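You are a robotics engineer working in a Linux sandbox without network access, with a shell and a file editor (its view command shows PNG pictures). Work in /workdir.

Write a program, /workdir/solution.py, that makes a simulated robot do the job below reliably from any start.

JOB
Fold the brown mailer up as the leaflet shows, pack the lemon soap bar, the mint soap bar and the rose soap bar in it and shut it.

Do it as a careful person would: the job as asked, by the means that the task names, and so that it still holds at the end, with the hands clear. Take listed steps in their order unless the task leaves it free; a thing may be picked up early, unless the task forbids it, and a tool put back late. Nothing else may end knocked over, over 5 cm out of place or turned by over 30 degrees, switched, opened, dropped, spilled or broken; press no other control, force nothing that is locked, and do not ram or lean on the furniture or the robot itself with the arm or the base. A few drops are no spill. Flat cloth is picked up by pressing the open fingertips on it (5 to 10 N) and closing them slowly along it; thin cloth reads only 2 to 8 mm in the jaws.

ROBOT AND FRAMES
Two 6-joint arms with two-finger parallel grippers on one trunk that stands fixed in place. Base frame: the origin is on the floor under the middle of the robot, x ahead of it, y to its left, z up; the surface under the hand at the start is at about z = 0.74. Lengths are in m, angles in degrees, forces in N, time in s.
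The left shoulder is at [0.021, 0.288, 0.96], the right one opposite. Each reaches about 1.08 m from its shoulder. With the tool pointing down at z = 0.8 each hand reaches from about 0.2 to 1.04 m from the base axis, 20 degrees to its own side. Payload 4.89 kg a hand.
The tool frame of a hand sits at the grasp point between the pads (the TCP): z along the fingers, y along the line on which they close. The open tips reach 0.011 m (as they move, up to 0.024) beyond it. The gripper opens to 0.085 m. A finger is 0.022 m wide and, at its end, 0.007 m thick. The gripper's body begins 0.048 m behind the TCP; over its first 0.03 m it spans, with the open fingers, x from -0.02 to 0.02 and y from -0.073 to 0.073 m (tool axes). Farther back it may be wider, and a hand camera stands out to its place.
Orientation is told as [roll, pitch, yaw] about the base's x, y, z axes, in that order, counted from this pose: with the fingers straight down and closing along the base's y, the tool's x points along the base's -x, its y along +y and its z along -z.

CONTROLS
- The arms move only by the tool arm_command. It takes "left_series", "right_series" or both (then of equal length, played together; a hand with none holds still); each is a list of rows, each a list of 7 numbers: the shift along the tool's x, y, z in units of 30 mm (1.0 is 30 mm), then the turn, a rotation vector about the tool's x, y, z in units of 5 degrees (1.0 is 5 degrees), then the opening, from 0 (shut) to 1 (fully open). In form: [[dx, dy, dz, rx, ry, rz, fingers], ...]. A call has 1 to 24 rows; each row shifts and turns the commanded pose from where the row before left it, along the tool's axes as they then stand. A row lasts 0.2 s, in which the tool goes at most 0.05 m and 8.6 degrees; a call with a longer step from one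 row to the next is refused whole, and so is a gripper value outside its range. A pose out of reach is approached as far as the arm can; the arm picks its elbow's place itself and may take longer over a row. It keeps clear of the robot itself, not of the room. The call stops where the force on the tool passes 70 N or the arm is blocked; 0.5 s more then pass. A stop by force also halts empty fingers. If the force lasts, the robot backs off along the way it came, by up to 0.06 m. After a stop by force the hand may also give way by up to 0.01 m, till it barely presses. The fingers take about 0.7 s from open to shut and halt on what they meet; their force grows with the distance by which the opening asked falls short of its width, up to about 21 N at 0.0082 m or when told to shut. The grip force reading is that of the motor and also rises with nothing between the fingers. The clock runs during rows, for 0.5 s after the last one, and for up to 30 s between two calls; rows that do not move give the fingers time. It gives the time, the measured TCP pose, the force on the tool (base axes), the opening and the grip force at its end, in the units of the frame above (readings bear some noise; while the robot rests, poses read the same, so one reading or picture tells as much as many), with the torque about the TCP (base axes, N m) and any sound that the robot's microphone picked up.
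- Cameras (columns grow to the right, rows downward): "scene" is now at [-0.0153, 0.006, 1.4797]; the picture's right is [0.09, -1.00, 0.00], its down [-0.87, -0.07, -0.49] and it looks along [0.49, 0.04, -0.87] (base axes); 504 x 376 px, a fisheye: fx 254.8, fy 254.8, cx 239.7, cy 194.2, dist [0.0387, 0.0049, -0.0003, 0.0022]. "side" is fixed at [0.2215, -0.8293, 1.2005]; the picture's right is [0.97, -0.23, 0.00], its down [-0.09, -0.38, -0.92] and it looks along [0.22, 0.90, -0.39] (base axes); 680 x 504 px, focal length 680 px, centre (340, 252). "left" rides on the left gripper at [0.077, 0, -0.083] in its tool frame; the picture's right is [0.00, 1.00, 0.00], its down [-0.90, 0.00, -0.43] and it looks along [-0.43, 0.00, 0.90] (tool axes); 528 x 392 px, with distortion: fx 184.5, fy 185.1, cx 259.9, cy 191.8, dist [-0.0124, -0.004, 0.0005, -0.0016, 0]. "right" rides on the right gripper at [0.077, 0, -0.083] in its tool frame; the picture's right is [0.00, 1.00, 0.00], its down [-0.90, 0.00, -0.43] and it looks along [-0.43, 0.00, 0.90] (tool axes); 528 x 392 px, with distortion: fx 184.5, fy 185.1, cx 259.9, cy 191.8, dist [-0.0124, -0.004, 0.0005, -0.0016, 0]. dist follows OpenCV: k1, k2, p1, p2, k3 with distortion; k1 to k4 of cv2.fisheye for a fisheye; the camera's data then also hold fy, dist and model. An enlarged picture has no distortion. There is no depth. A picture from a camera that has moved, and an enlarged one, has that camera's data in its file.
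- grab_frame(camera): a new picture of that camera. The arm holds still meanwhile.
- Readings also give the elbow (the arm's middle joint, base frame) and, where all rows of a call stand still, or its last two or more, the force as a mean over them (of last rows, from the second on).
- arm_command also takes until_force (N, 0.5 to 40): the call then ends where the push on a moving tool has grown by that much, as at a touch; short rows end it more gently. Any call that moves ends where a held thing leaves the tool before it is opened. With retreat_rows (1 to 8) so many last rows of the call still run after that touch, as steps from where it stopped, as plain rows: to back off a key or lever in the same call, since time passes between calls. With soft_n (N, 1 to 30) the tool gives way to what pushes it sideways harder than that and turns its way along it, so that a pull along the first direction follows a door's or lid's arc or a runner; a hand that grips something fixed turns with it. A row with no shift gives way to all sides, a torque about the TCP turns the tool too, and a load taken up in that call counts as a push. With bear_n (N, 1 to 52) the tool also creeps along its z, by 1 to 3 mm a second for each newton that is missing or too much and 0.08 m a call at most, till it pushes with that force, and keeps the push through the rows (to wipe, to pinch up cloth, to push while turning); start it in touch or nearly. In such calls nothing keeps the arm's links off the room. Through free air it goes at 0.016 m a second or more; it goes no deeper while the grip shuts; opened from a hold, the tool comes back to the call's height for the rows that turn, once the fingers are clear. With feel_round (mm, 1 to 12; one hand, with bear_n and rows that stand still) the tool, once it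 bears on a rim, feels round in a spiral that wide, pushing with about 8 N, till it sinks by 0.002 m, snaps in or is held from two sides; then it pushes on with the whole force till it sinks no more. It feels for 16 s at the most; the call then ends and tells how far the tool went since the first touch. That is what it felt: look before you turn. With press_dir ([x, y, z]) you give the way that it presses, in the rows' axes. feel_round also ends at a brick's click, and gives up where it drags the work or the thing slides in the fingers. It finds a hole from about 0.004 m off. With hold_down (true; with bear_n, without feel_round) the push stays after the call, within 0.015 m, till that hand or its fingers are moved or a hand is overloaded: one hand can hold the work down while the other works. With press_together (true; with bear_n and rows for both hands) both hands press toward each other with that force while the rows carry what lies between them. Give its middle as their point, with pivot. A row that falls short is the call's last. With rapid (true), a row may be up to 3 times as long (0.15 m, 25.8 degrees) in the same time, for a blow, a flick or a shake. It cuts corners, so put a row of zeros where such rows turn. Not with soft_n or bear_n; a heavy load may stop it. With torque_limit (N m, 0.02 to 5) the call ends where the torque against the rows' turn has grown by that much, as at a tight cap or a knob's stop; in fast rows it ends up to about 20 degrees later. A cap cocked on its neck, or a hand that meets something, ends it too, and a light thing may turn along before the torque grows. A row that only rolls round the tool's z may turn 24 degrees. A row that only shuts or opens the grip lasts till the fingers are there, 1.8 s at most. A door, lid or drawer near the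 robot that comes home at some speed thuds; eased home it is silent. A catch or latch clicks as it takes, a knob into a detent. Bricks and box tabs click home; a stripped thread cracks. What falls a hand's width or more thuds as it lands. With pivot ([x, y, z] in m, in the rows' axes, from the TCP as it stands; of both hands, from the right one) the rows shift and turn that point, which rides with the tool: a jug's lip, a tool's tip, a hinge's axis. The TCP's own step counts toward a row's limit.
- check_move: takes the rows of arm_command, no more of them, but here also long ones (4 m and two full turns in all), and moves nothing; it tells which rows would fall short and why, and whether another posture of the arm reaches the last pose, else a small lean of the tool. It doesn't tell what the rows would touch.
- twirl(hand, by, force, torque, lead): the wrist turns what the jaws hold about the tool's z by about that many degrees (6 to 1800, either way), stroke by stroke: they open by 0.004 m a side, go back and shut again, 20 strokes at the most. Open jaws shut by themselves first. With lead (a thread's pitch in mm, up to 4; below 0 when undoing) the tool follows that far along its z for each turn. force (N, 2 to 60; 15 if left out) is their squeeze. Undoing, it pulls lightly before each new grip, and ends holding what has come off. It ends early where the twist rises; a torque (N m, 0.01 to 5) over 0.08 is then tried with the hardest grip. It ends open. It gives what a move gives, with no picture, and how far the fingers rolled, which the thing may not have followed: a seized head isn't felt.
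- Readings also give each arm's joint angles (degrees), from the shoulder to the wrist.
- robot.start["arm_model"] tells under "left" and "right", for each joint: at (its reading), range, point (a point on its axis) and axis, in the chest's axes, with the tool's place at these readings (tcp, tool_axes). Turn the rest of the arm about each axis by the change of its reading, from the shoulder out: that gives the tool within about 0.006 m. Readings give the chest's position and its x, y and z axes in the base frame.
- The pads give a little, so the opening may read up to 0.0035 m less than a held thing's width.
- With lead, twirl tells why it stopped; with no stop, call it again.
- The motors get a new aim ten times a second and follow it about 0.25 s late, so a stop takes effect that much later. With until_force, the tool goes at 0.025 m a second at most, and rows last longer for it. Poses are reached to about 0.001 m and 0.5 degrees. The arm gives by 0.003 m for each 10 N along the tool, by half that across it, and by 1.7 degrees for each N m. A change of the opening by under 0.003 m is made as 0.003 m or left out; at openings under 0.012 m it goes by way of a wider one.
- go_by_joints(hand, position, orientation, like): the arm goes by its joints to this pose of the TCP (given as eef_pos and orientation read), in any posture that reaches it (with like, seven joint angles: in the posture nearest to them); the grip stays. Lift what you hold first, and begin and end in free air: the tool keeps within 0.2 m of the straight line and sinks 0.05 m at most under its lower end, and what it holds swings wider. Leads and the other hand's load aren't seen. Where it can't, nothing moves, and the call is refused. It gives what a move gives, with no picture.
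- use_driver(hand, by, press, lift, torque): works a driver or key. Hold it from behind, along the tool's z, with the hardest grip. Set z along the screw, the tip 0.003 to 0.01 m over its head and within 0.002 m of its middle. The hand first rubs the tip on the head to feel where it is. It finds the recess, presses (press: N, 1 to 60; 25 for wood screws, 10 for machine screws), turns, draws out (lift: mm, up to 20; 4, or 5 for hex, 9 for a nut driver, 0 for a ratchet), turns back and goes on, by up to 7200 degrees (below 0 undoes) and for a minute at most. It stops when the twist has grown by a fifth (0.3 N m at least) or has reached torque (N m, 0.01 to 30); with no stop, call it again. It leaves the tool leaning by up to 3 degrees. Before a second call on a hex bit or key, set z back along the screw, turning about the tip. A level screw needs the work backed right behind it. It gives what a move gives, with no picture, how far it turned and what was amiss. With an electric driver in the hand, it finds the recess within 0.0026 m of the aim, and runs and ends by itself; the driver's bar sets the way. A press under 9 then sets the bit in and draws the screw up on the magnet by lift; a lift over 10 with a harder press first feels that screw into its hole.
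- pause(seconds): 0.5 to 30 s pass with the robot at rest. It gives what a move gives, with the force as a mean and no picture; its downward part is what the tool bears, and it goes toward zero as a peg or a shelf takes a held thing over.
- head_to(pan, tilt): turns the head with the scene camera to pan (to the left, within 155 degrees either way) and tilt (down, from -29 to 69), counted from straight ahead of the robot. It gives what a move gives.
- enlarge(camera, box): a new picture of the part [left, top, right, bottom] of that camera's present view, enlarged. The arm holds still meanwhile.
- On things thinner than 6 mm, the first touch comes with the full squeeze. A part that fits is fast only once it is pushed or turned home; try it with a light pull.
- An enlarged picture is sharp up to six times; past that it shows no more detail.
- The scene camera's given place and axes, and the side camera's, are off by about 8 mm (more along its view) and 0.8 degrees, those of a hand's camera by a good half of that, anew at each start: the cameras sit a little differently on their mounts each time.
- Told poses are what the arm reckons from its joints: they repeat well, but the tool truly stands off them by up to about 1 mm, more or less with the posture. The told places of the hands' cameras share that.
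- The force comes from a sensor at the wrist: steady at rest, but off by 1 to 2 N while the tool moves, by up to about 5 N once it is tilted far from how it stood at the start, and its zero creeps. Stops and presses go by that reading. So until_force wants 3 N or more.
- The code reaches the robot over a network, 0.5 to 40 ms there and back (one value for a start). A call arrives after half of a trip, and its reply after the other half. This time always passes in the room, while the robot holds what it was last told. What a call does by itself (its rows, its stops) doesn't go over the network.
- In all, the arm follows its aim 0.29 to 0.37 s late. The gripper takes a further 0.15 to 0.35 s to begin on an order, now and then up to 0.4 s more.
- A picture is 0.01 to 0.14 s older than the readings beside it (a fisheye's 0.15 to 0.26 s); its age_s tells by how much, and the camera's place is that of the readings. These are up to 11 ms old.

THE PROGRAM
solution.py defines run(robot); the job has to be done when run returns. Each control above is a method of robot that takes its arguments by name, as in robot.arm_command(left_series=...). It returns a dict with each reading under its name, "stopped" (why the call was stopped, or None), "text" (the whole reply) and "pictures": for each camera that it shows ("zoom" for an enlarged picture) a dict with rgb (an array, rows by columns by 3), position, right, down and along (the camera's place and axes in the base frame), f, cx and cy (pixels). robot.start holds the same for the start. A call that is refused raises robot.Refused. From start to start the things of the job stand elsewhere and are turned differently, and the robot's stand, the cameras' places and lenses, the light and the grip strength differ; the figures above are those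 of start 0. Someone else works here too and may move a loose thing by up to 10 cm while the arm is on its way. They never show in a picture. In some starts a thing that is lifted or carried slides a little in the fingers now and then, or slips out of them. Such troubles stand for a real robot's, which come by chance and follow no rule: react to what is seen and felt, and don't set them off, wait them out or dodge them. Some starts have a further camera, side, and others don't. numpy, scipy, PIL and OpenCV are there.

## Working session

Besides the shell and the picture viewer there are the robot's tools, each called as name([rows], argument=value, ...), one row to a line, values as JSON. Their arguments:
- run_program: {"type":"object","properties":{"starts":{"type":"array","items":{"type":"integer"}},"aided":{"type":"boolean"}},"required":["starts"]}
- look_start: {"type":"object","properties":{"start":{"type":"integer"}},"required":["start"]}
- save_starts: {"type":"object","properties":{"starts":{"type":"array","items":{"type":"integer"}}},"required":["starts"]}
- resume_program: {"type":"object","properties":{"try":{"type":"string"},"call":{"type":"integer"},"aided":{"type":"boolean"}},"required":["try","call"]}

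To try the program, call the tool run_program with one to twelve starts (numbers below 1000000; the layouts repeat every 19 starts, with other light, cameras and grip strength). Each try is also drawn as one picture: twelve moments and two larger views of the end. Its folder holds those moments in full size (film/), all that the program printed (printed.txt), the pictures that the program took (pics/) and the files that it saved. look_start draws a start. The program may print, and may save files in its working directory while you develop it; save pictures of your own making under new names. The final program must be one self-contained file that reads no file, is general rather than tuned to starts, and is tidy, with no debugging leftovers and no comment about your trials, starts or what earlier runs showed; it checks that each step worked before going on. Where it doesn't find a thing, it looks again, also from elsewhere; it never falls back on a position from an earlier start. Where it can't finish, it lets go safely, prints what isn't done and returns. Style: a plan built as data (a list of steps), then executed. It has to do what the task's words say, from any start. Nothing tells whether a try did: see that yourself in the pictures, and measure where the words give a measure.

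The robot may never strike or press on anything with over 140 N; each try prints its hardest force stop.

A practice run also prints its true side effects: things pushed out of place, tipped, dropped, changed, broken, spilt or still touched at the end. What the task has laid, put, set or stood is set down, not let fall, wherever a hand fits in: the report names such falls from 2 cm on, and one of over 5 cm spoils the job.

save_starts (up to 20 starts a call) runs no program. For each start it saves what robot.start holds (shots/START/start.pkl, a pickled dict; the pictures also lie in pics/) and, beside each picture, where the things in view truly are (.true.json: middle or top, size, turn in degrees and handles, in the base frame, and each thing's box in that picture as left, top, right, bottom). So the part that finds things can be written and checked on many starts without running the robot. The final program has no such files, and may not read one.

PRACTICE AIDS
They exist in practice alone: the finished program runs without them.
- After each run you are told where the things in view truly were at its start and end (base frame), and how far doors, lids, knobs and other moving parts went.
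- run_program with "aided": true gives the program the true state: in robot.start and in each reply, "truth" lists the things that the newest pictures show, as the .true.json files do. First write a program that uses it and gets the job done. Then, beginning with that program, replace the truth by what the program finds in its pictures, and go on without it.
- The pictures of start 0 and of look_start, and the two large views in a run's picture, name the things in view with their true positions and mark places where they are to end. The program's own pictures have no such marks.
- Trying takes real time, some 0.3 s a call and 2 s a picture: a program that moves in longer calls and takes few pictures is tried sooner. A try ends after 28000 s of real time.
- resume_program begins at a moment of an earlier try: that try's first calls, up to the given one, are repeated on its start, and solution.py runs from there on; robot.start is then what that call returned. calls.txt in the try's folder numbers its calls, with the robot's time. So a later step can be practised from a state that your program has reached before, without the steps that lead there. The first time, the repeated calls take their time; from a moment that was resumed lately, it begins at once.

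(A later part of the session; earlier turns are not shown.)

View /workdir/pics/m.png

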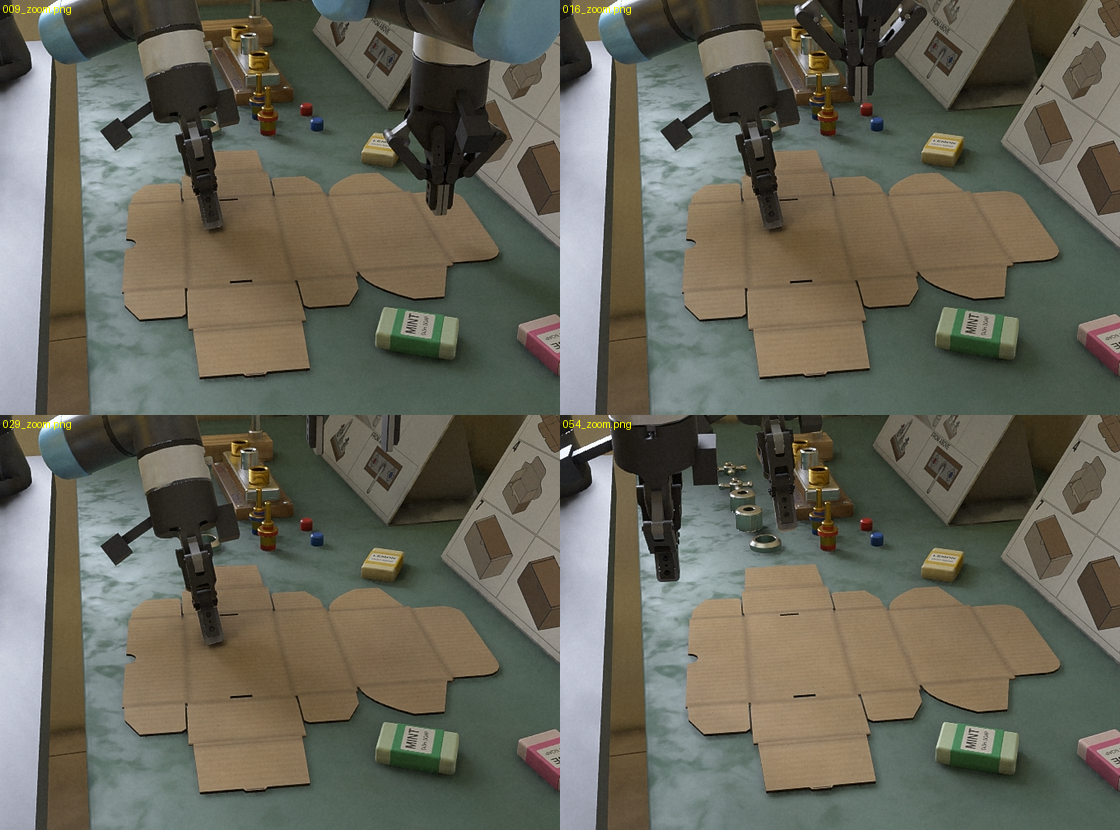

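```bash
cd /workdir; ls; ls dev; cat dev/lib0.py; cat dev/e3.py; cat dev/l
```

```text
dev
pics
runs
shots
solution.py
start0
cam.py
e1.py
e2.py
e3.py
l
lib0.py
mont.py
import numpy as np, cv2, json, time
from scipy.spatial.transform import Rotation as Rot
np.set_printoptions(precision=4, suppress=True, linewidth=200)
R0 = np.diag([-1., 1., -1.])
def rpy(r, p, y): return Rot.from_euler('xyz', [r, p, y], degrees=True).as_matrix() @ R0
def to_rpy(R): return Rot.from_matrix(R @ R0).as_euler('xyz', degrees=True)
def unit(v): v = np.asarray(v, float); return v / np.linalg.norm(v)
def Rax(ax, d): return Rot.from_rotvec(unit(ax) * np.radians(d)).as_matrix()
def Rz(d): return Rax([0,0,1], d)
def Rx(d): return Rax([1,0,0], d)
def Ry(d): return Rax([0,1,0], d)
H = ('left', 'right')
_log = open('log.txt', 'w')
def print(*a): _log.write(' '.join(str(x) for x in a) + '\n'); _log.flush()
class Bot:
    def __init__(s, robot):
        s.r = robot; s.last = robot.start
        s.cmd = {h: s.meas(h) for h in H}
        s.g = {h: min(1., max(0., s.last[h + '_grip_width'] / .085)) for h in H}
        for h in H:
            if s.g[h] < .03: s.g[h] = 0.
    def meas(s, h): return np.array(s.last[h + '_eef_pos']), rpy(*s.last[h + '_orientation'])
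    def F(s, h): return np.array(s.last[h + '_force'])
    def rows(s, h, way, v, w):
        p, R = s.cmd[h]; g = s.g[h]; out = []
        for q in way:
            p1, R1 = q[0], q[1]; g1 = q[2] if len(q) > 2 and q[2] is not None else g
            rv = Rot.from_matrix(R.T @ R1).as_rotvec()
            n = max(1, int(np.ceil(max(np.linalg.norm(p1 - p) / v, np.degrees(np.linalg.norm(rv)) / w) - 1e-6)))
            for i in range(1, n + 1):
                out.append((p + (p1 - p) * i / n, R @ Rot.from_rotvec(rv * i / n).as_matrix(), g + (g1 - g) * i / n))
            p, R, g = p1, R1, g1
        return out
    def go(s, left=None, right=None, v=.04, w=8., **kw):
        tr = {h: s.rows(h, way, v, w) for h, way in (('left', left), ('right', right)) if way}
        n = max(len(t) for t in tr.values())
        for h in tr: tr[h] += [tr[h][-1]] * (n - len(tr[h]))
        for a in range(0, n, 24):
            args = {}
            for h, t in tr.items():
                p, R = s.cmd[h]; rows = []
                for p1, R1, g in t[a:a + 24]:
                    rows.append([*map(float, R.T @ (p1 - p) / .03), *map(float, Rot.from_matrix(R.T @ R1).as_rotvec(degrees=True) / 5), float(np.clip(g,0,1))])
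                    p, R = p1, R1
                args[h + '_series'] = rows; s.cmd[h] = (p, R); s.g[h] = g
            s.last = s.r.arm_command(**args, **kw)
            if s.last['stopped']:
                print('STOPPED', s.last['stopped'][:110])
                for h in tr: s.cmd[h] = s.meas(h)
                break
        return s.last
    def show(s, tag=''):
        for h in H:
            p, R = s.meas(h)
            print(tag, h, 'p', p, 'err', (p - s.cmd[h][0]) * 1000, 'aerr %.1f' % np.degrees(Rot.from_matrix(R.T @ s.cmd[h][1]).magnitude()), 'F', s.F(h), 'w', s.last[h + '_grip_width'])
TIP = .024
class Fr:
    """mailer frame; u right, v to the lid, w up, mm"""
    def __init__(s, x, y, yaw): s.o = np.array([x, y, .74]); s.R = Rz(yaw); s.yaw = yaw
    def P(s, u, v, w): return s.o + s.R @ np.array([u, v, w]) / 1000
    def inv(s, p): return s.R.T @ (np.asarray(p) - s.o) * 1000
    def ori(s, spin=0, lu=0, lv=0):
        """spin 0: camera toward -v. lu/lv: the body leans toward +u/+v"""
        return s.R @ Ry(lu) @ Rx(-lv) @ Rz(90 + spin) @ R0
    def T(s, u, v, w, R, g=None, tip=TIP): return (s.P(u, v, w) - R[:, 2] * tip, R, g)
def frame(rep):
    m = [t for t in rep['truth'] if t['name'] == 'brown mailer'][0]
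    return Fr(m['centre'][0], m['centre'][1], m['yaw'])
def angles(rep):
    out = []
    for t in rep['truth']:
        if t['name'] == 'brown mailer': out.append('M%s/%s/t%s' % (t['centre'], t['yaw'], t['tilt']))
        elif 'now' in t and 'mailer' in t['name'] and abs(t['now']) > .25:
            out.append(''.join(w[0] for w in t['name'].split()[2:]).upper() + '=%g' % t['now'])
    return ' '.join(out)
def st(b, M, tag, hs=H):
    s = tag
    for h in hs:
        p, R = b.meas(h)
        s += ' | %s tip %s F %s' % (h[0], np.round(M.inv(p + R[:, 2] * TIP), 1), np.round(M.R.T @ b.F(h), 1))
    print(s, '|', angles(b.last), '|', [l for l in b.last['text'].split('\n') if 'sound' in l.lower() or 'heard' in l.lower()] or '')
def cs(a): return np.cos(np.radians(a)), np.sin(np.radians(a))
class Flap:
    """flat flap: hinge point h(u,v), outward d, length L"""
    def __init__(s, M, h, d, L, R): s.M, s.h, s.d, s.L, s.R = M, np.array(h, float), np.array(d, float), L, R
    def at(s, r, w): return s.M.T(*(s.h + s.d * (r + 11)), w, s.R, 0.)
    def edge(s, a, pre): c, n = cs(a); return s.at((s.L - pre) * c, (s.L - pre) * n - a / 30)
    def face(s, a, h=14):
        c, n = cs(a)
        if a <= 90: return s.at(s.L * c + 1.35 * n, max(2, s.L * n - h))
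        return s.at((s.L - h) * c + 1.35 * n, 1.35 + (s.L - h) * n - 1.35 * c)
def hold(M, u, v, R, deep=-6): return [M.T(u, v, 40, R, 0.), M.T(u, v, 9, R), M.T(u, v, 3, R), M.T(u, v, deep, R)]
def lift(b, M, hand, f, pre):
    b.go(**{hand: [f.at(f.L + 5, 30), f.at(f.L + 5, 6), f.at(f.L + 5, 0), f.at(f.L, 0), f.at(f.L - pre, 0)]}); st(b, M, 'edge', [hand])
    b.go(**{hand: [f.edge(a, pre) for a in (3, 8, 15, 25, 35, 45, 55, 62)]}); st(b, M, 'a62', [hand])
    b.go(**{hand: [f.edge(48, pre * .7), f.edge(35, pre / 3), f.edge(30, -6), f.at(f.L + 3, 8)] + [f.face(a) for a in range(30, 91, 12)]}); st(b, M, 'a90', [hand])
def cyc(b, M, hand, f, a1, dwell=0):
    b.go(**{hand: [f.face(a) for a in list(np.arange(90, a1, 15)) + [a1]]}); st(b, M, 'push %d' % a1, [hand])
    if dwell: b.last = b.r.pause(seconds=dwell); st(b, M, 'dwell', [hand])
    b.go(**{hand: [f.face(a) for a in np.arange(a1 - 15, 55, -20)]}); st(b, M, '   back', [])
def tiplen(w): return (24 - 56.9 + np.sqrt(57.15 ** 2 - (w / 2 - 5.4) ** 2)) / 1000
def G(M, u, v, w, R, width=0.): return M.T(u, v, w, R, width / 85, tiplen(width))
PIV = {'left outer wall': (-93, 0), 'right outer wall': (93, 0), 'back wall': (0, 51.7), 'front wall': (0, -51.7)}
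CEN = {'left lid wing': (-105.5, 164.2), 'right lid wing': (105.5, 164.2), 'left back ear': (-112.7, 81.5), 'right back ear': (112.7, 81.5), 'left front ear': (-112.7, -81.5), 'right front ear': (112.7, -81.5),
       'left inner wall': (-193.8, 0), 'right inner wall': (193.8, 0), 'left wall top': (-159.7, 0), 'right wall top': (159.7, 0), 'left outer wall': (-124.7, 0), 'right outer wall': (124.7, 0), 'tuck flap': (0, 242.3), 'lid': (0, 164.4), 'back wall': (0, 83.2), 'front wall': (0, -82.5)}
def frame(rep):
    A, B = [], []
    for t in rep['truth']:
        n = t['name'][13:]
        if t['name'] == 'brown mailer': A.append((0, 0)); B.append(t['centre'][:2]); yaw0 = t['yaw']
        if t['name'].startswith('brown mailer '):
            if n in PIV: A.append(PIV[n]); B.append(t['pivot'][:2])
            if n in CEN and t['centre'][2] < .7435: A.append(CEN[n]); B.append(t['centre'][:2])
    A = np.array(A) / 1000; B = np.array(B); a, b_ = A - A.mean(0), B - B.mean(0)
    yaw = np.degrees(np.arctan2((a[:, 0] * b_[:, 1] - a[:, 1] * b_[:, 0]).sum(), (a * b_).sum())) if len(A) > 2 else yaw0
    o = B.mean(0) - Rz(yaw)[:2, :2] @ A.mean(0)
    return Fr(o[0], o[1], yaw)
def snap(b, box=(170, 150, 510, 480), cam='side'):
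    b.last = b.r.enlarge(camera=cam, box=list(box)); print('   snap', angles(b.last))
def wait(b, M, s, tag='dwell', hs=H): b.last = b.r.pause(seconds=s); st(b, M, tag, hs)
def back_wall(b):
    M = frame(b.last)
    RL = M.ori(0, lu=-30, lv=-10); RR = M.ori(90, lv=4); W = 60.; H3 = 214.2; L = 59.8
    def far(r, w, R=RR, width=W):
        q = np.array([25, H3 + r, w]) + M.R.T @ R[:, 1] * (width / 2) * -np.sign((M.R.T @ R[:, 1])[1])
        return G(M, *q, R, width)
    b.go(left=[M.T(-25, 165, 150, RL, 0.)] + hold(M, -25, 165, RL), right=[far(L + 5, 150), far(L + 5, 30), far(L + 5, 6), far(L + 5, .3)])
    st(b, M, 'down')
    b.go(right=[far(L, .3), far(L - 4, .3)]); st(b, M, 'edge')
    def edge(a, pre): c, n = cs(a); return far((L - pre) * c, .3 + (L - pre) * n)
    b.go(right=[edge(a, np.interp(a, [15, 60], [4, 2.5])) for a in (3, 8, 15, 25, 35, 45, 55)]); st(b, M, 'a55')
    b.go(right=[edge(45, 2), edge(32, 0), edge(25, -6), far(L + 3, 7)] + [far(L * cs(a)[0] + 1.35, max(7, L * cs(a)[1] - 22)) for a in (25, 40, 55, 70, 85)]); st(b, M, 'a85')
    RV = M.ori(90)
    b.go(right=[G(M, 25, H3 - 8, 34, RV, 20), G(M, 25, H3, 33, RV, 0), G(M, 25, H3, 33, RV, 0), G(M, 25, H3, 33, RV, 0)]); st(b, M, 'pinch'); print(b.last['right_grip_width'], b.last['right_grasp_force'])
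    b.go(left=[M.T(-25, 165, 20, RL), M.T(-20, -20, 40, RL)] + hold(M, -20, -20, RL)); st(b, M, 'rehold')
    snap(b)
    def zz(h1, liddir, extra=0):
        c, n = cs(h1); c2, n2 = cs(liddir)
        return G(M, 25, 51.7 + 62.8 * c + (99.7 + extra) * c2, 33 + 62.8 * n + (99.7 + extra) * n2, RV, 0)
    b.go(right=[zz(a, a) for a in (3, 10, 20, 30)]); st(b, M, 'p30')
    b.go(right=[zz(a, a) for a in (40, 50, 60, 70, 80, 90)]); st(b, M, 'p90')
    b.go(right=[zz(a, a) for a in (80, 70, 60, 50, 40, 30)]); st(b, M, 'p30')
    b.go(right=[zz(40, 25), zz(50, 25), zz(60, 27)]); st(b, M, 'z60')
    b.go(right=[zz(75, 32), zz(90, 40), zz(105, 48), zz(118, 54), zz(129, 58)]); st(b, M, 'z129')
    snap(b)
    for dw in (5, 5, 10):
        wait(b, M, dw)
        b.go(right=[zz(115, 56), zz(100, 54), zz(88, 52)]); st(b, M, 'z88')
        if dw < 10: b.go(right=[zz(100, 54), zz(115, 56), zz(129, 58)])
    p = zz(88, 52)
    b.go(right=[(p[0], p[1], .5), (p[0], p[1], .7), (p[0] + [0, 0, .05], p[1], .7)]); st(b, M, 'free')
    snap(b)
    b.go(left=[M.T(-20, -20, 20, RL), M.T(-60, -20, 120, RL)])
def front_wall(b):
    M = frame(b.last)
    RL = M.ori(0, lu=-30, lv=-5)
    f = Flap(M, (25, -51.7), (0, -1), 62.8, M.ori(0, lu=8))
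    p = b.cmd['right']
    b.go(left=hold(M, -25, 22, RL), right=[(p[0] + M.R @ [.1, 0, .03], p[1], 0.), M.T(120, -100, 200, f.R, 0.), f.at(70, 120)])
    b.go(right=[f.at(f.L + 5, 30), f.at(f.L + 5, 6), f.at(f.L + 5, 0), f.at(f.L, 0), f.at(f.L - 5, 0)]); st(b, M, 'edge')
    def edge(a, pre): c, n = cs(a); return f.at((f.L - pre) * c, (f.L - pre) * n)
    b.go(right=[edge(a, np.interp(a, [15, 60], [5, 3])) for a in (3, 8, 15, 25, 35, 45, 55)]); st(b, M, 'a55')
    b.go(right=[edge(45, 2), edge(32, 0), edge(25, -6), f.at(f.L + 3, 8)] + [f.face(a) for a in range(30, 91, 12)]); st(b, M, 'a90')
    cyc(b, M, 'right', f, 135, 2); cyc(b, M, 'right', f, 135, 4); cyc(b, M, 'right', f, 135, 8); cyc(b, M, 'right', f, 135, 16)
    b.go(right=[f.at(60, 110)], left=[M.T(-25, 22, 20, RL), M.T(-60, 0, 120, RL)])
    snap(b)
def run(robot):
    b = Bot(robot)
    back_wall(b); print('END back', b.last['clock'])
    front_wall(b); print('END front', b.last['clock'])
#!/bin/bash
cd /workdir; for d in $(ls -d runs/* | tail -${1:-1}); do echo $d; cat $d/log.txt | cut -c1-260; ls $d/pics | grep png | grep -v ^000 | tr '\n' ' '; done; date
```

View /workdir/start0/pics/000_scene.png

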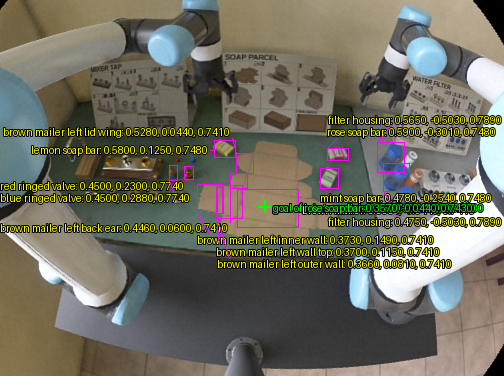

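View /workdir/start0/pics/000_side.png

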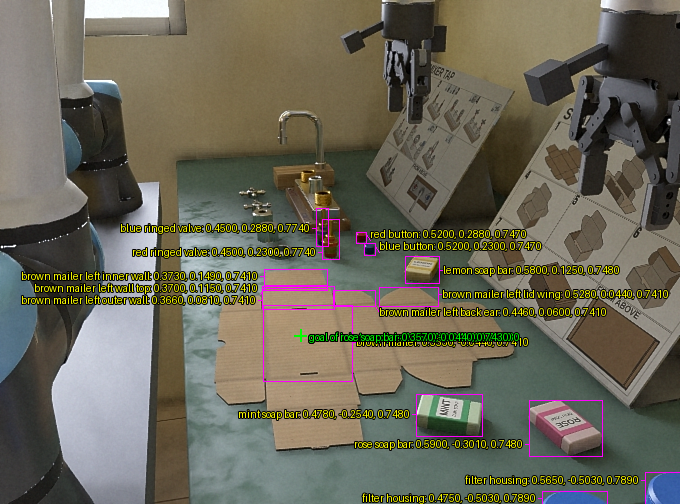

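```bash
cd /workdir; ls runs pics | head -50; for d in runs/*; do echo $d; ls $d/pics | grep png | tr '\n' ' '; echo; done; cat shots/0/pics/*scene.true.json | head -c 3000; cat dev/cam.py; cat dev/mont.py
```

```text
pics:
all0.png
all1.png
leaflet.png
m.png
r.png

runs:
002_start0
003_start0
004_start0
005_start0
006_start0
007_start0
008_start0
009_start0
010_start0
010_start7
011_start0
012_start0
runs/002_start0
000_left.png 000_right.png 000_scene.png 000_side.png 001_zoom.png 002_zoom.png 003_zoom.png 004_zoom.png 005_zoom.png 006_zoom.png 007_zoom.png 008_zoom.png 009_zoom.png 010_zoom.png 011_zoom.png 
runs/003_start0
000_left.png 000_right.png 000_scene.png 000_side.png 002_zoom.png 004_right.png 007_zoom.png 008_zoom.png 009_zoom.png 010_zoom.png 011_zoom.png 012_zoom.png 014_zoom.png 017_zoom.png 019_zoom.png 022_zoom.png 
runs/004_start0
000_left.png 000_right.png 000_scene.png 000_side.png 009_right.png 018_zoom.png 020_zoom.png 
runs/005_start0
000_left.png 000_right.png 000_scene.png 000_side.png 005_right.png 017_zoom.png 019_zoom.png 
runs/006_start0
000_left.png 000_right.png 000_scene.png 000_side.png 022_zoom.png 
runs/007_start0
000_left.png 000_right.png 000_scene.png 000_side.png 022_zoom.png 026_zoom.png 
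runs/008_start0
000_left.png 000_right.png 000_scene.png 000_side.png 012_zoom.png 033_zoom.png 
runs/009_start0
000_left.png 000_right.png 000_scene.png 000_side.png 038_zoom.png 
runs/010_start0
000_left.png 000_right.png 000_scene.png 000_side.png 
runs/010_start7
000_left.png 000_right.png 000_scene.png 000_side.png 
runs/011_start0
000_left.png 000_right.png 000_scene.png 000_side.png 024_zoom.png 
runs/012_start0
000_left.png 000_right.png 000_scene.png 000_side.png 009_zoom.png 016_zoom.png 029_zoom.png 054_zoom.png 
{"time_s": 0.0, "things": [{"name": "brown mailer", "centre": [0.353, -0.044, 0.741], "size": [0.186, 0.103, 0.003], "yaw": -96.0, "tilt": 0, "foot_top_z": [0.74, 0.743], "box": [237, 189, 298, 227]}, {"name": "lemon soap bar", "centre": [0.58, 0.125, 0.748], "size": [0.042, 0.068, 0.017], "yaw": -33.0, "tilt": 0, "foot_top_z": [0.74, 0.757], "box": [214, 140, 235, 157]}, {"name": "brown mailer inside", "top": [0.357, -0.044, 0.743], "size": [0.142, 0.076], "yaw": -96.0}, {"name": "mint soap bar", "centre": [0.478, -0.254, 0.748], "size": [0.042, 0.068, 0.017], "yaw": 62.0, "tilt": 0, "foot_top_z": [0.74, 0.757], "box": [320, 168, 338, 188]}, {"name": "rose soap bar", "centre": [0.59, -0.301, 0.748], "size": [0.042, 0.068, 0.017], "yaw": -170.0, "tilt": 0, "foot_top_z": [0.74, 0.757], "box": [327, 148, 348, 160]}, {"name": "filter housing", "centre": [0.565, -0.503, 0.789], "size": [0.057, 0.057, 0.098], "yaw": -90.0, "tilt": 0, "foot_top_z": [0.74, 0.838], "box": [377, 142, 404, 172]}, {"name": "blue button", "centre": [0.52, 0.23, 0.747], "size": [0.018, 0.018, 0.015], "yaw": -90.0, "tilt": 0, "foot_top_z": [0.74, 0.755]}, {"name": "red ringed valve", "centre": [0.45, 0.23, 0.774], "size": [0.028, 0.028, 0.068], "yaw": -90.0, "tilt": 0, "foot_top_z":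 [0.74, 0.808], "box": [184, 166, 193, 179]}, {"name": "brown mailer left lid wing", "centre": [0.528, 0.044, 0.741], "handles": [[0.54, 0.066, 0.741]], "moves": "turns", "axis": [0.99, -0.1, 0.0], "pivot": [0.524, 0.021, 0.741], "now": 0.0, "shut_open": [90.0, 0.0], "box": [236, 153, 253, 173]}, {"name": "filter housing", "centre": [0.475, -0.503, 0.789], "size": [0.057, 0.057, 0.098], "yaw": -90.0, "tilt": 0, "foot_top_z": [0.74, 0.838], "box": [383, 163, 409, 191]}, {"name": "brown mailer left back ear", "centre": [0.446, 0.06, 0.741], "handles": [[0.444, 0.077, 0.741]], "moves": "turns", "axis": [0.99, -0.1, 0.0], "pivot": [0.446, 0.037, 0.741], "now": 0.0, "shut_open": [90.0, 0.0], "box": [230, 173, 247, 188]}, {"name": "red button", "centre": [0.52, 0.288, 0.747], "size": [0.018, 0.018, 0.015], "yaw": -90.0, "tilt": 0, "foot_top_z": [0.74, 0.755]}, {"name": "blue ringed valve", "centre": [0.45, 0.288, 0.774], "size": [0.028, 0.028, 0.068], "yaw": -90.0, "tilt": 0, "foot_top_z": [0.74, 0.808], "box": [169, 165, 177, 180]}, {"name": "brown mailer left inner wall", "centre": [0.373, 0.149, 0.741], "handles": [[0.376, 0.172, 0.741]], "moves": "turns", "axis": [0.99, -0.1, 0.0], "pivot": [0.37, 0.119, 0.741], "now": -0.0, "shut_open": [90.0, 0.0], "box": [197, 184, 222, 213]}, {"name": "brown mailer left wall top", "centre": [0.37, 0.115, 0.741], "moves": "turns", "axis": [0.99, -0.1, 0.0], "pivot": [0.369, 0.112, 0.741], "now": -0.0, "shut_open": [90.0, 0.0], "box": [216, 187, 223, 213]}, {"name": "brown mailer left outer wall", "centre": [0.366, 0.081, 0.741], "moves": "turns", "axis": [0.99, -0.1, 0.0], "pivot": [0.363, 0.049, 0.741], "now": -0.0, "shut_open": [90.0, 0.0], "box": [217, 185, 242,import numpy as np, cv2, json
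def load(f):
    c=json.load(open(f.replace('.png','.json'))); c['rgb']=cv2.imread(f)[:,:,::-1].copy(); return c
def project(c,P):
    P=np.asarray(P,float)-np.array(c['position'])
    x,y,z=P@np.array(c['right']),P@np.array(c['down']),P@np.array(c['along'])
    x,y=x/z,y/z
    if c.get('model')=='fisheye':
        r=np.hypot(x,y)+1e-12; t=np.arctan(r); k=c['dist']; s=t*(1+k[0]*t**2+k[1]*t**4+k[2]*t**6+k[3]*t**8)/r; x,y=x*s,y*s
    elif 'dist' in c:
        k1,k2,p1,p2,k3=c['dist']; r2=x*x+y*y; s=1+k1*r2+k2*r2**2+k3*r2**3
        x,y=x*s+2*p1*x*y+p2*(r2+2*x*x), y*s+p1*(r2+2*y*y)+2*p2*x*y
    return np.stack([c['f']*x+c['cx'],c.get('fy',c['f'])*y+c['cy']],-1)
def rect(c,o,u,v,ur,vr,res):
    U,V=np.meshgrid(np.arange(ur[0],ur[1],res),np.arange(vr[1],vr[0],-res))
    P=np.array(o)+U[...,None]*np.array(u)+V[...,None]*np.array(v)
    q=project(c,P).astype(np.float32)
    return cv2.remap(c['rgb'],q[...,0],q[...,1],cv2.INTER_CUBIC)
import sys,glob
from PIL import Image, ImageDraw
def mont(files,out,cols=3,size=None):
    ims=[Image.open(f).convert('RGB') for f in files]
    w=size or max(i.size[0] for i in ims)
    ims=[i.resize((w,int(i.size[1]*w/i.size[0])),Image.LANCZOS) for i in ims]
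    h=max(i.size[1] for i in ims)
    M=Image.new('RGB',(cols*w,((len(ims)+cols-1)//cols)*h))
    for k,(i,f) in enumerate(zip(ims,files)):
        ImageDraw.Draw(i).text((3,3),f.split('/')[-1],fill=(255,255,0))
        M.paste(i,((k%cols)*w,(k//cols)*h))
    M.save(out)
if __name__=='__main__':
    mont(sys.argv[4:],sys.argv[1],int(sys.argv[2]),int(sys.argv[3]) or None)
```

View /workdir/pics/leaflet.png

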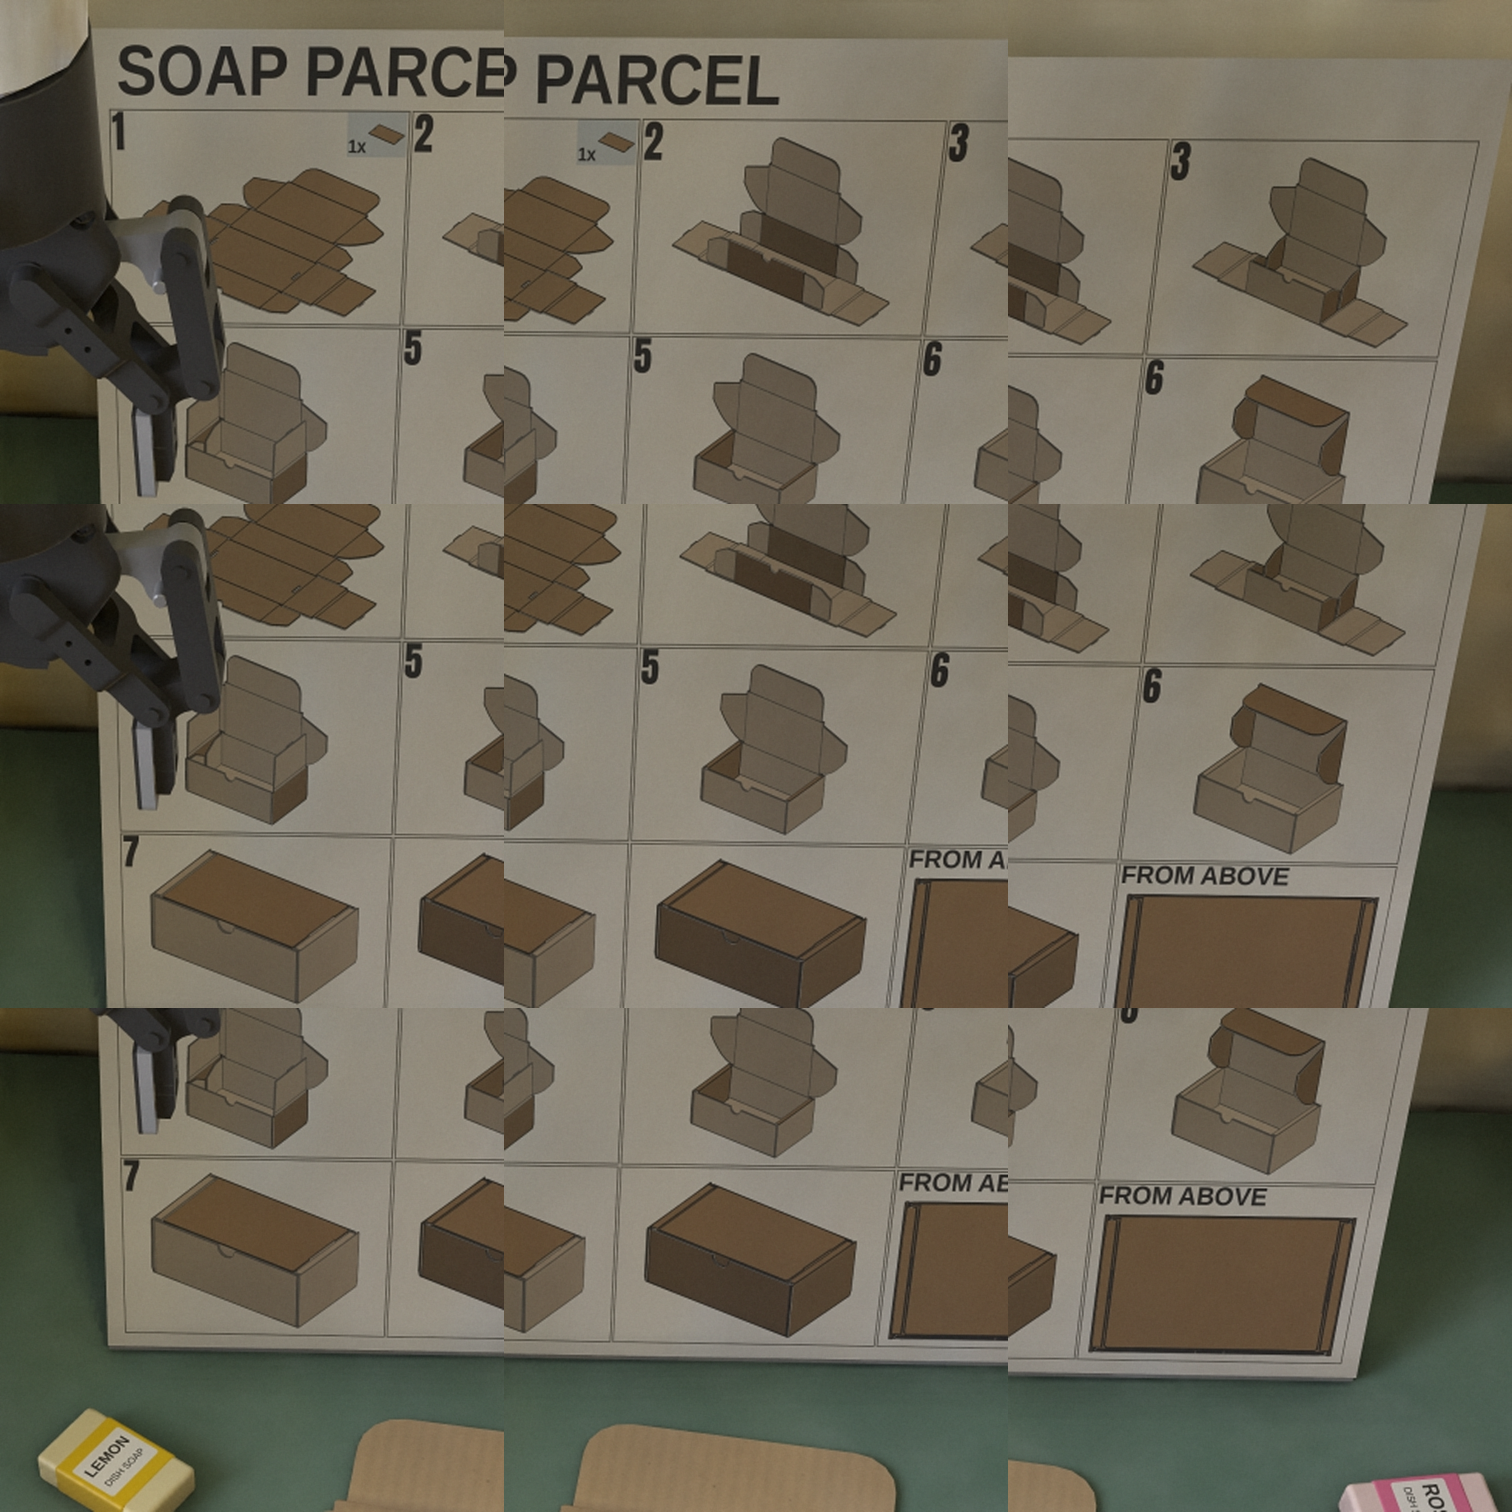

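```bash
cd /workdir; dev/l 2
```

```text
runs/011_start0
edge | r tip [  25.3 -123.4    0.5] F [ 0.8 -9.3  2.9] | M[0.354, -0.044, 0.741]/-96.0/t0 LOW=0.3 | 
a62 | r tip [ 25.7 -93.5  53.5] F [  4.7 -15.   14.6] | M[0.356, -0.045, 0.741]/-95.0/t0 FW=56.8 LOW=0.3 | 
a90 | r tip [ 24.8 -64.1  48.8] F [-0.4 -3.5  1. ] | M[0.356, -0.045, 0.741]/-95.0/t0 FW=86.4 LOW=0.3 | 
rehold | l tip [-70.   37.2   3.3] F [-2.5 -5.3 25.3] | r tip [  49.9 -127.2   22.6] F [-0.  -0.5  0.1] | M[0.355, -0.044, 0.741]/-95.0/t0 LOW=0.3 FW=40.9 | 
push 140 | r tip [ 49.4 -25.5  35.7] F [-1.2 -3.5  3.7] | M[0.357, -0.045, 0.741]/-95.0/t0 FW=134.6 RFE=-0.4 LFE=-0.4 | 
dwell | r tip [ 49.6 -25.1  35.5] F [-0.9 -2.7  3.8] | M[0.357, -0.045, 0.741]/-95.0/t0 FW=134.8 RFE=-1.1 LFE=-1.1 | 
   back | M[0.357, -0.045, 0.741]/-95.0/t0 FW=79.4 RFE=-1.1 LFE=-1.1 | 
push 160 | r tip [ 49.3 -18.9  27.3] F [  0.7 -11.8  20.9] | M[0.357, -0.045, 0.741]/-94.0/t0 FW=147 RFE=-24.9 LFE=-24.9 | 
   back | M[0.358, -0.045, 0.741]/-94.0/t0 FW=82.1 RFE=-10.5 LFE=-10.5 | 
push 172 | r tip [ 49.3 -14.   17.7] F [ 4.  -7.2 25.6] | M[0.358, -0.045, 0.741]/-94.0/t0 RFE=-71.2 FW=160.5 LFE=-71.2 | 
   back | M[0.358, -0.045, 0.741]/-94.0/t0 FW=86 RFE=-34.9 LFE=-34.9 | 
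push 183 | r tip [ 49.4 -14.   15.8] F [  4.7 -12.8  46. ] | M[0.358, -0.045, 0.741]/-94.0/t0 RFE=-78.8 FW=162.3 LFE=-78.8 | 
   back | M[0.358, -0.045, 0.741]/-94.0/t0 FW=89.8 RFE=-38.4 LFE=-38.4 | 
rehold | l tip [-59.8  77.    3.4] F [-1.9 -6.2 23.6] | r tip [156.2  76.9 110.9] F [ 0.2 -0.5  0.2] | M[0.358, -0.045, 0.742]/-94.0/t0 FW=89.7 LFE=-38.4 | 
edge | r tip [147.   77.4   0.5] F [-0.1 -0.   0.5] | M[0.358, -0.045, 0.742]/-94.0/t0 | 
a62 | r tip [122.3  77.6  38.6] F [ 0.3 -0.1  0.1] | M[0.358, -0.045, 0.742]/-94.0/t0 | 
a90 | r tip [102.4  77.3  35.4] F [0.6 0.5 0.3] | M[0.358, -0.045, 0.742]/-94.0/t0 | 
push 140 | r tip [75.7 77.7 25.2] F [-0.2 -0.3  0.1] | M[0.358, -0.045, 0.742]/-94.0/t0 RFE=-38.4 | 
   back | M[0.358, -0.045, 0.742]/-94.0/t0 | 
push 160 | r tip [68.  77.4 14.9] F [ 0.1 -0.1  0. ] | M[0.358, -0.045, 0.742]/-94.0/t0 FW=89.7 | 
   back | M[0.358, -0.045, 0.742]/-94.0/t0 | 
push 183 | r tip [66.1 77.5  3. ] F [1.1 0.2 5.8] | M[0.358, -0.045, 0.742]/-94.0/t0 FW=89.7 | 
   back | M[0.358, -0.045, 0.742]/-94.0/t0 | 
58.6
024_zoom.png runs/012_start0
down | l tip [-24.8 165.9   4.9] F [-2.2 -0.6 23.3] | r tip [ 24.5 249.   -2. ] F [-0.7 -0.3  1.3] | M[0.353, -0.044, 0.742]/-96.0/t0 | 
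edge | l tip [-24.8 165.9   4.9] F [-2.7 -0.7 23.5] | r tip [ 25.  240.4  -2.5] F [-0.9  3.6  0.4] | M[0.353, -0.044, 0.742]/-96.0/t0 | 
a55 | l tip [-24.8 165.9   4.9] F [-2.2 -0.5 23. ] | r tip [ 25.2 217.1  43.8] F [-1.4  0.5  0.2] | M[0.353, -0.044, 0.742]/-96.0/t0 LLW=0.3 TF=0.3 | 
a85 | l tip [-24.8 165.9   4.9] F [-2.6 -0.2 22.8] | r tip [ 24.7 190.6  34.7] F [-0.8 -0.1 -0.1] | M[0.353, -0.044, 0.742]/-96.0/t0 LLW=0.3 TF=0.3 | 
pinch | l tip [-24.8 165.9   4.9] F [-2.4 -0.9 23.4] | r tip [ 25.2 214.4  33.2] F [ 0.2 -1.1 -0.2] | M[0.353, -0.044, 0.742]/-96.0/t0 TF=0.3 LLW=0.3 | 
0.0 16.1
rehold | l tip [-19.4 -20.1   4.7] F [-3.7 -2.  26.9] | r tip [ 25.3 214.5  33.2] F [-0.3 -0.9  0.1] | M[0.353, -0.044, 0.741]/-96.0/t0 TF=0.3 LLW=0.3 | 
   snap M[0.353, -0.044, 0.741]/-96.0/t0 TF=0.3 LLW=0.3
p30 | l tip [-19.4 -20.1   4.6] F [-3.7 -0.8 26. ] | r tip [ 25.1 192.4 114.3] F [ 0.4 -0.6  0.1] | M[0.353, -0.044, 0.741]/-96.0/t0 TF=0.3 | 
p90 | l tip [-19.4 -20.1   4.6] F [-3.7 -1.2 26.7] | r tip [ 24.5  52.1 195.2] F [-0.2  0.2 -0.1] | M[0.353, -0.044, 0.741]/-96.0/t0 | 
p30 | l tip [-19.4 -20.1   4.6] F [-2.4 -2.2 26.9] | r tip [ 24.6 192.4 114.4] F [-0.1  0.2  0.8] | M[0.353, -0.044, 0.741]/-96.0/t0 TF=0.3 | 
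z60 | l tip [-19.4 -20.1   4.6] F [-3.2 -1.2 26.3] | r tip [ 25.3 172.6 132.4] F [-0.2 -0.  -0.4] | M[0.353, -0.044, 0.741]/-96.0/t0 TF=0.3 | 
z129 | l tip [-19.4 -20.1   4.6] F [-3.6 -1.4 26.5] | r tip [ 25.1  65.3 167.1] F [-0.2 -0.  -0.5] | M[0.353, -0.044, 0.741]/-96.0/t0 | 
   snap M[0.353, -0.044, 0.741]/-96.0/t0
dwell | l tip [-19.4 -20.1   4.6] F [-3.  -1.6 26.8] | r tip [ 25.2  65.2 166.1] F [-0.1 -0.3 -0.1] | M[0.353, -0.044, 0.741]/-96.0/t0 | 
z88 | l tip [-19.3 -20.    4.6] F [-2.5 -2.3 27.2] | r tip [ 24.8 115.5 174.3] F [-0.6 -0.4  0.1] | M[0.353, -0.044, 0.741]/-96.0/t0 | 
dwell | l tip [-19.4 -19.9   4.6] F [-2.8 -1.6 26.9] | r tip [ 25.   65.4 166.5] F [ 0.3 -0.6  0.1] | M[0.353, -0.044, 0.741]/-96.0/t0 | 
z88 | l tip [-19.4 -19.9   4.6] F [-2.9 -2.4 27. ] | r tip [ 25.  115.8 174.6] F [-0.1 -0.7 -0.3] | M[0.353, -0.044, 0.741]/-96.0/t0 | 
dwell | l tip [-19.4 -19.9   4.6] F [-3.  -1.4 26.9] | r tip [ 24.8  65.8 166.4] F [0.1 0.3 0.5] | M[0.353, -0.044, 0.741]/-96.0/t0 | 
z88 | l tip [-19.3 -19.9   4.6] F [-2.5 -1.8 26.6] | r tip [ 24.7 115.7 173.9] F [ 0.  -0.4  0.4] | M[0.353, -0.044, 0.741]/-96.0/t0 | 
free | l tip [-19.3 -19.9   4.6] F [-3.3 -1.3 26.7] | r tip [ 24.6 115.9 224.2] F [ 0.3 -0.2  0.1] | M[0.353, -0.044, 0.741]/-96.0/t0 | 
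   snap M[0.353, -0.044, 0.741]/-96.0/t0
END back 52.6
edge | l tip [-24.6  22.9   4. ] F [-2.4 -1.9 24.2] | r tip [  25.8 -124.3    0.9] F [  1.5 -11.8   5.9] | M[0.354, -0.044, 0.741]/-96.0/t0 LLW=0.3 | 
a55 | l tip [-24.5  24.2   4.2] F [-2.7  1.9 24.2] | r tip [ 25.6 -96.8  48.7] F [ 0.8 -0.8  0. ] | M[0.356, -0.044, 0.741]/-95.0/t0 FW=0.6 ROW=0.4 LLW=0.3 | 
a90 | l tip [-24.5  24.2   4.2] F [-2.2  1.5 24.9] | r tip [ 25.7 -63.6  48.6] F [-0.2 -0.  -0.1] | M[0.356, -0.044, 0.741]/-95.0/t0 FW=0.6 ROW=0.4 LLW=0.3 | 
push 135 | r tip [ 25.1 -28.9  36.7] F [ 0.1 -0.1  0.5] | M[0.356, -0.044, 0.741]/-95.0/t0 FW=0.6 ROW=0.4 | 
dwell | r tip [ 25.2 -29.1  36.7] F [ 0.3 -0.1  0.4] | M[0.356, -0.044, 0.741]/-95.0/t0 FW=0.6 ROW=0.3 | 
   back | M[0.356, -0.044, 0.741]/-95.0/t0 FW=0.6 ROW=0.3 LLW=0.3 | 
push 135 | r tip [ 24.8 -28.7  36.5] F [ 0.2 -1.1  0.3] | M[0.356, -0.044, 0.741]/-95.0/t0 FW=0.6 ROW=0.3 | 
dwell | r tip [ 24.9 -28.9  36.5] F [-0.2 -0.5  0.4] | M[0.356, -0.044, 0.741]/-95.0/t0 FW=0.6 ROW=0.3 | 
   back | M[0.356, -0.044, 0.741]/-95.0/t0 FW=0.6 ROW=0.3 LLW=0.3 | 
push 135 | r tip [ 24.5 -28.6  36.5] F [ 0.2 -0.6 -0.2] | M[0.356, -0.045, 0.741]/-95.0/t0 FW=0.6 ROW=0.3 | 
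dwell | r tip [ 24.6 -28.8  36.5] F [ 0.1 -0.1  0. ] | M[0.356, -0.045, 0.741]/-95.0/t0 FW=0.6 ROW=0.3 | 
   back | M[0.356, -0.045, 0.741]/-95.0/t0 FW=0.6 ROW=0.3 LLW=0.3 | 
push 135 | r tip [ 25.3 -28.   36.1] F [0.6 0.2 0.1] | M[0.356, -0.045, 0.741]/-95.0/t0 FW=0.6 ROW=0.3 | 
dwell | r tip [ 25.1 -28.4  36.3] F [0.1 0.  0. ] | M[0.356, -0.045, 0.741]/-95.0/t0 FW=0.6 ROW=0.3 | 
   back | M[0.356, -0.045, 0.741]/-95.0/t0 FW=0.7 ROW=0.3 LLW=0.3 | 
   snap M[0.355, -0.044, 0.741]/-95.0/t0 FW=0.7 ROW=0.3 LLW=0.3
009_zoom.png 016_zoom.png 029_zoom.png 054_zoom.png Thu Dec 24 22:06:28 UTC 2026
```

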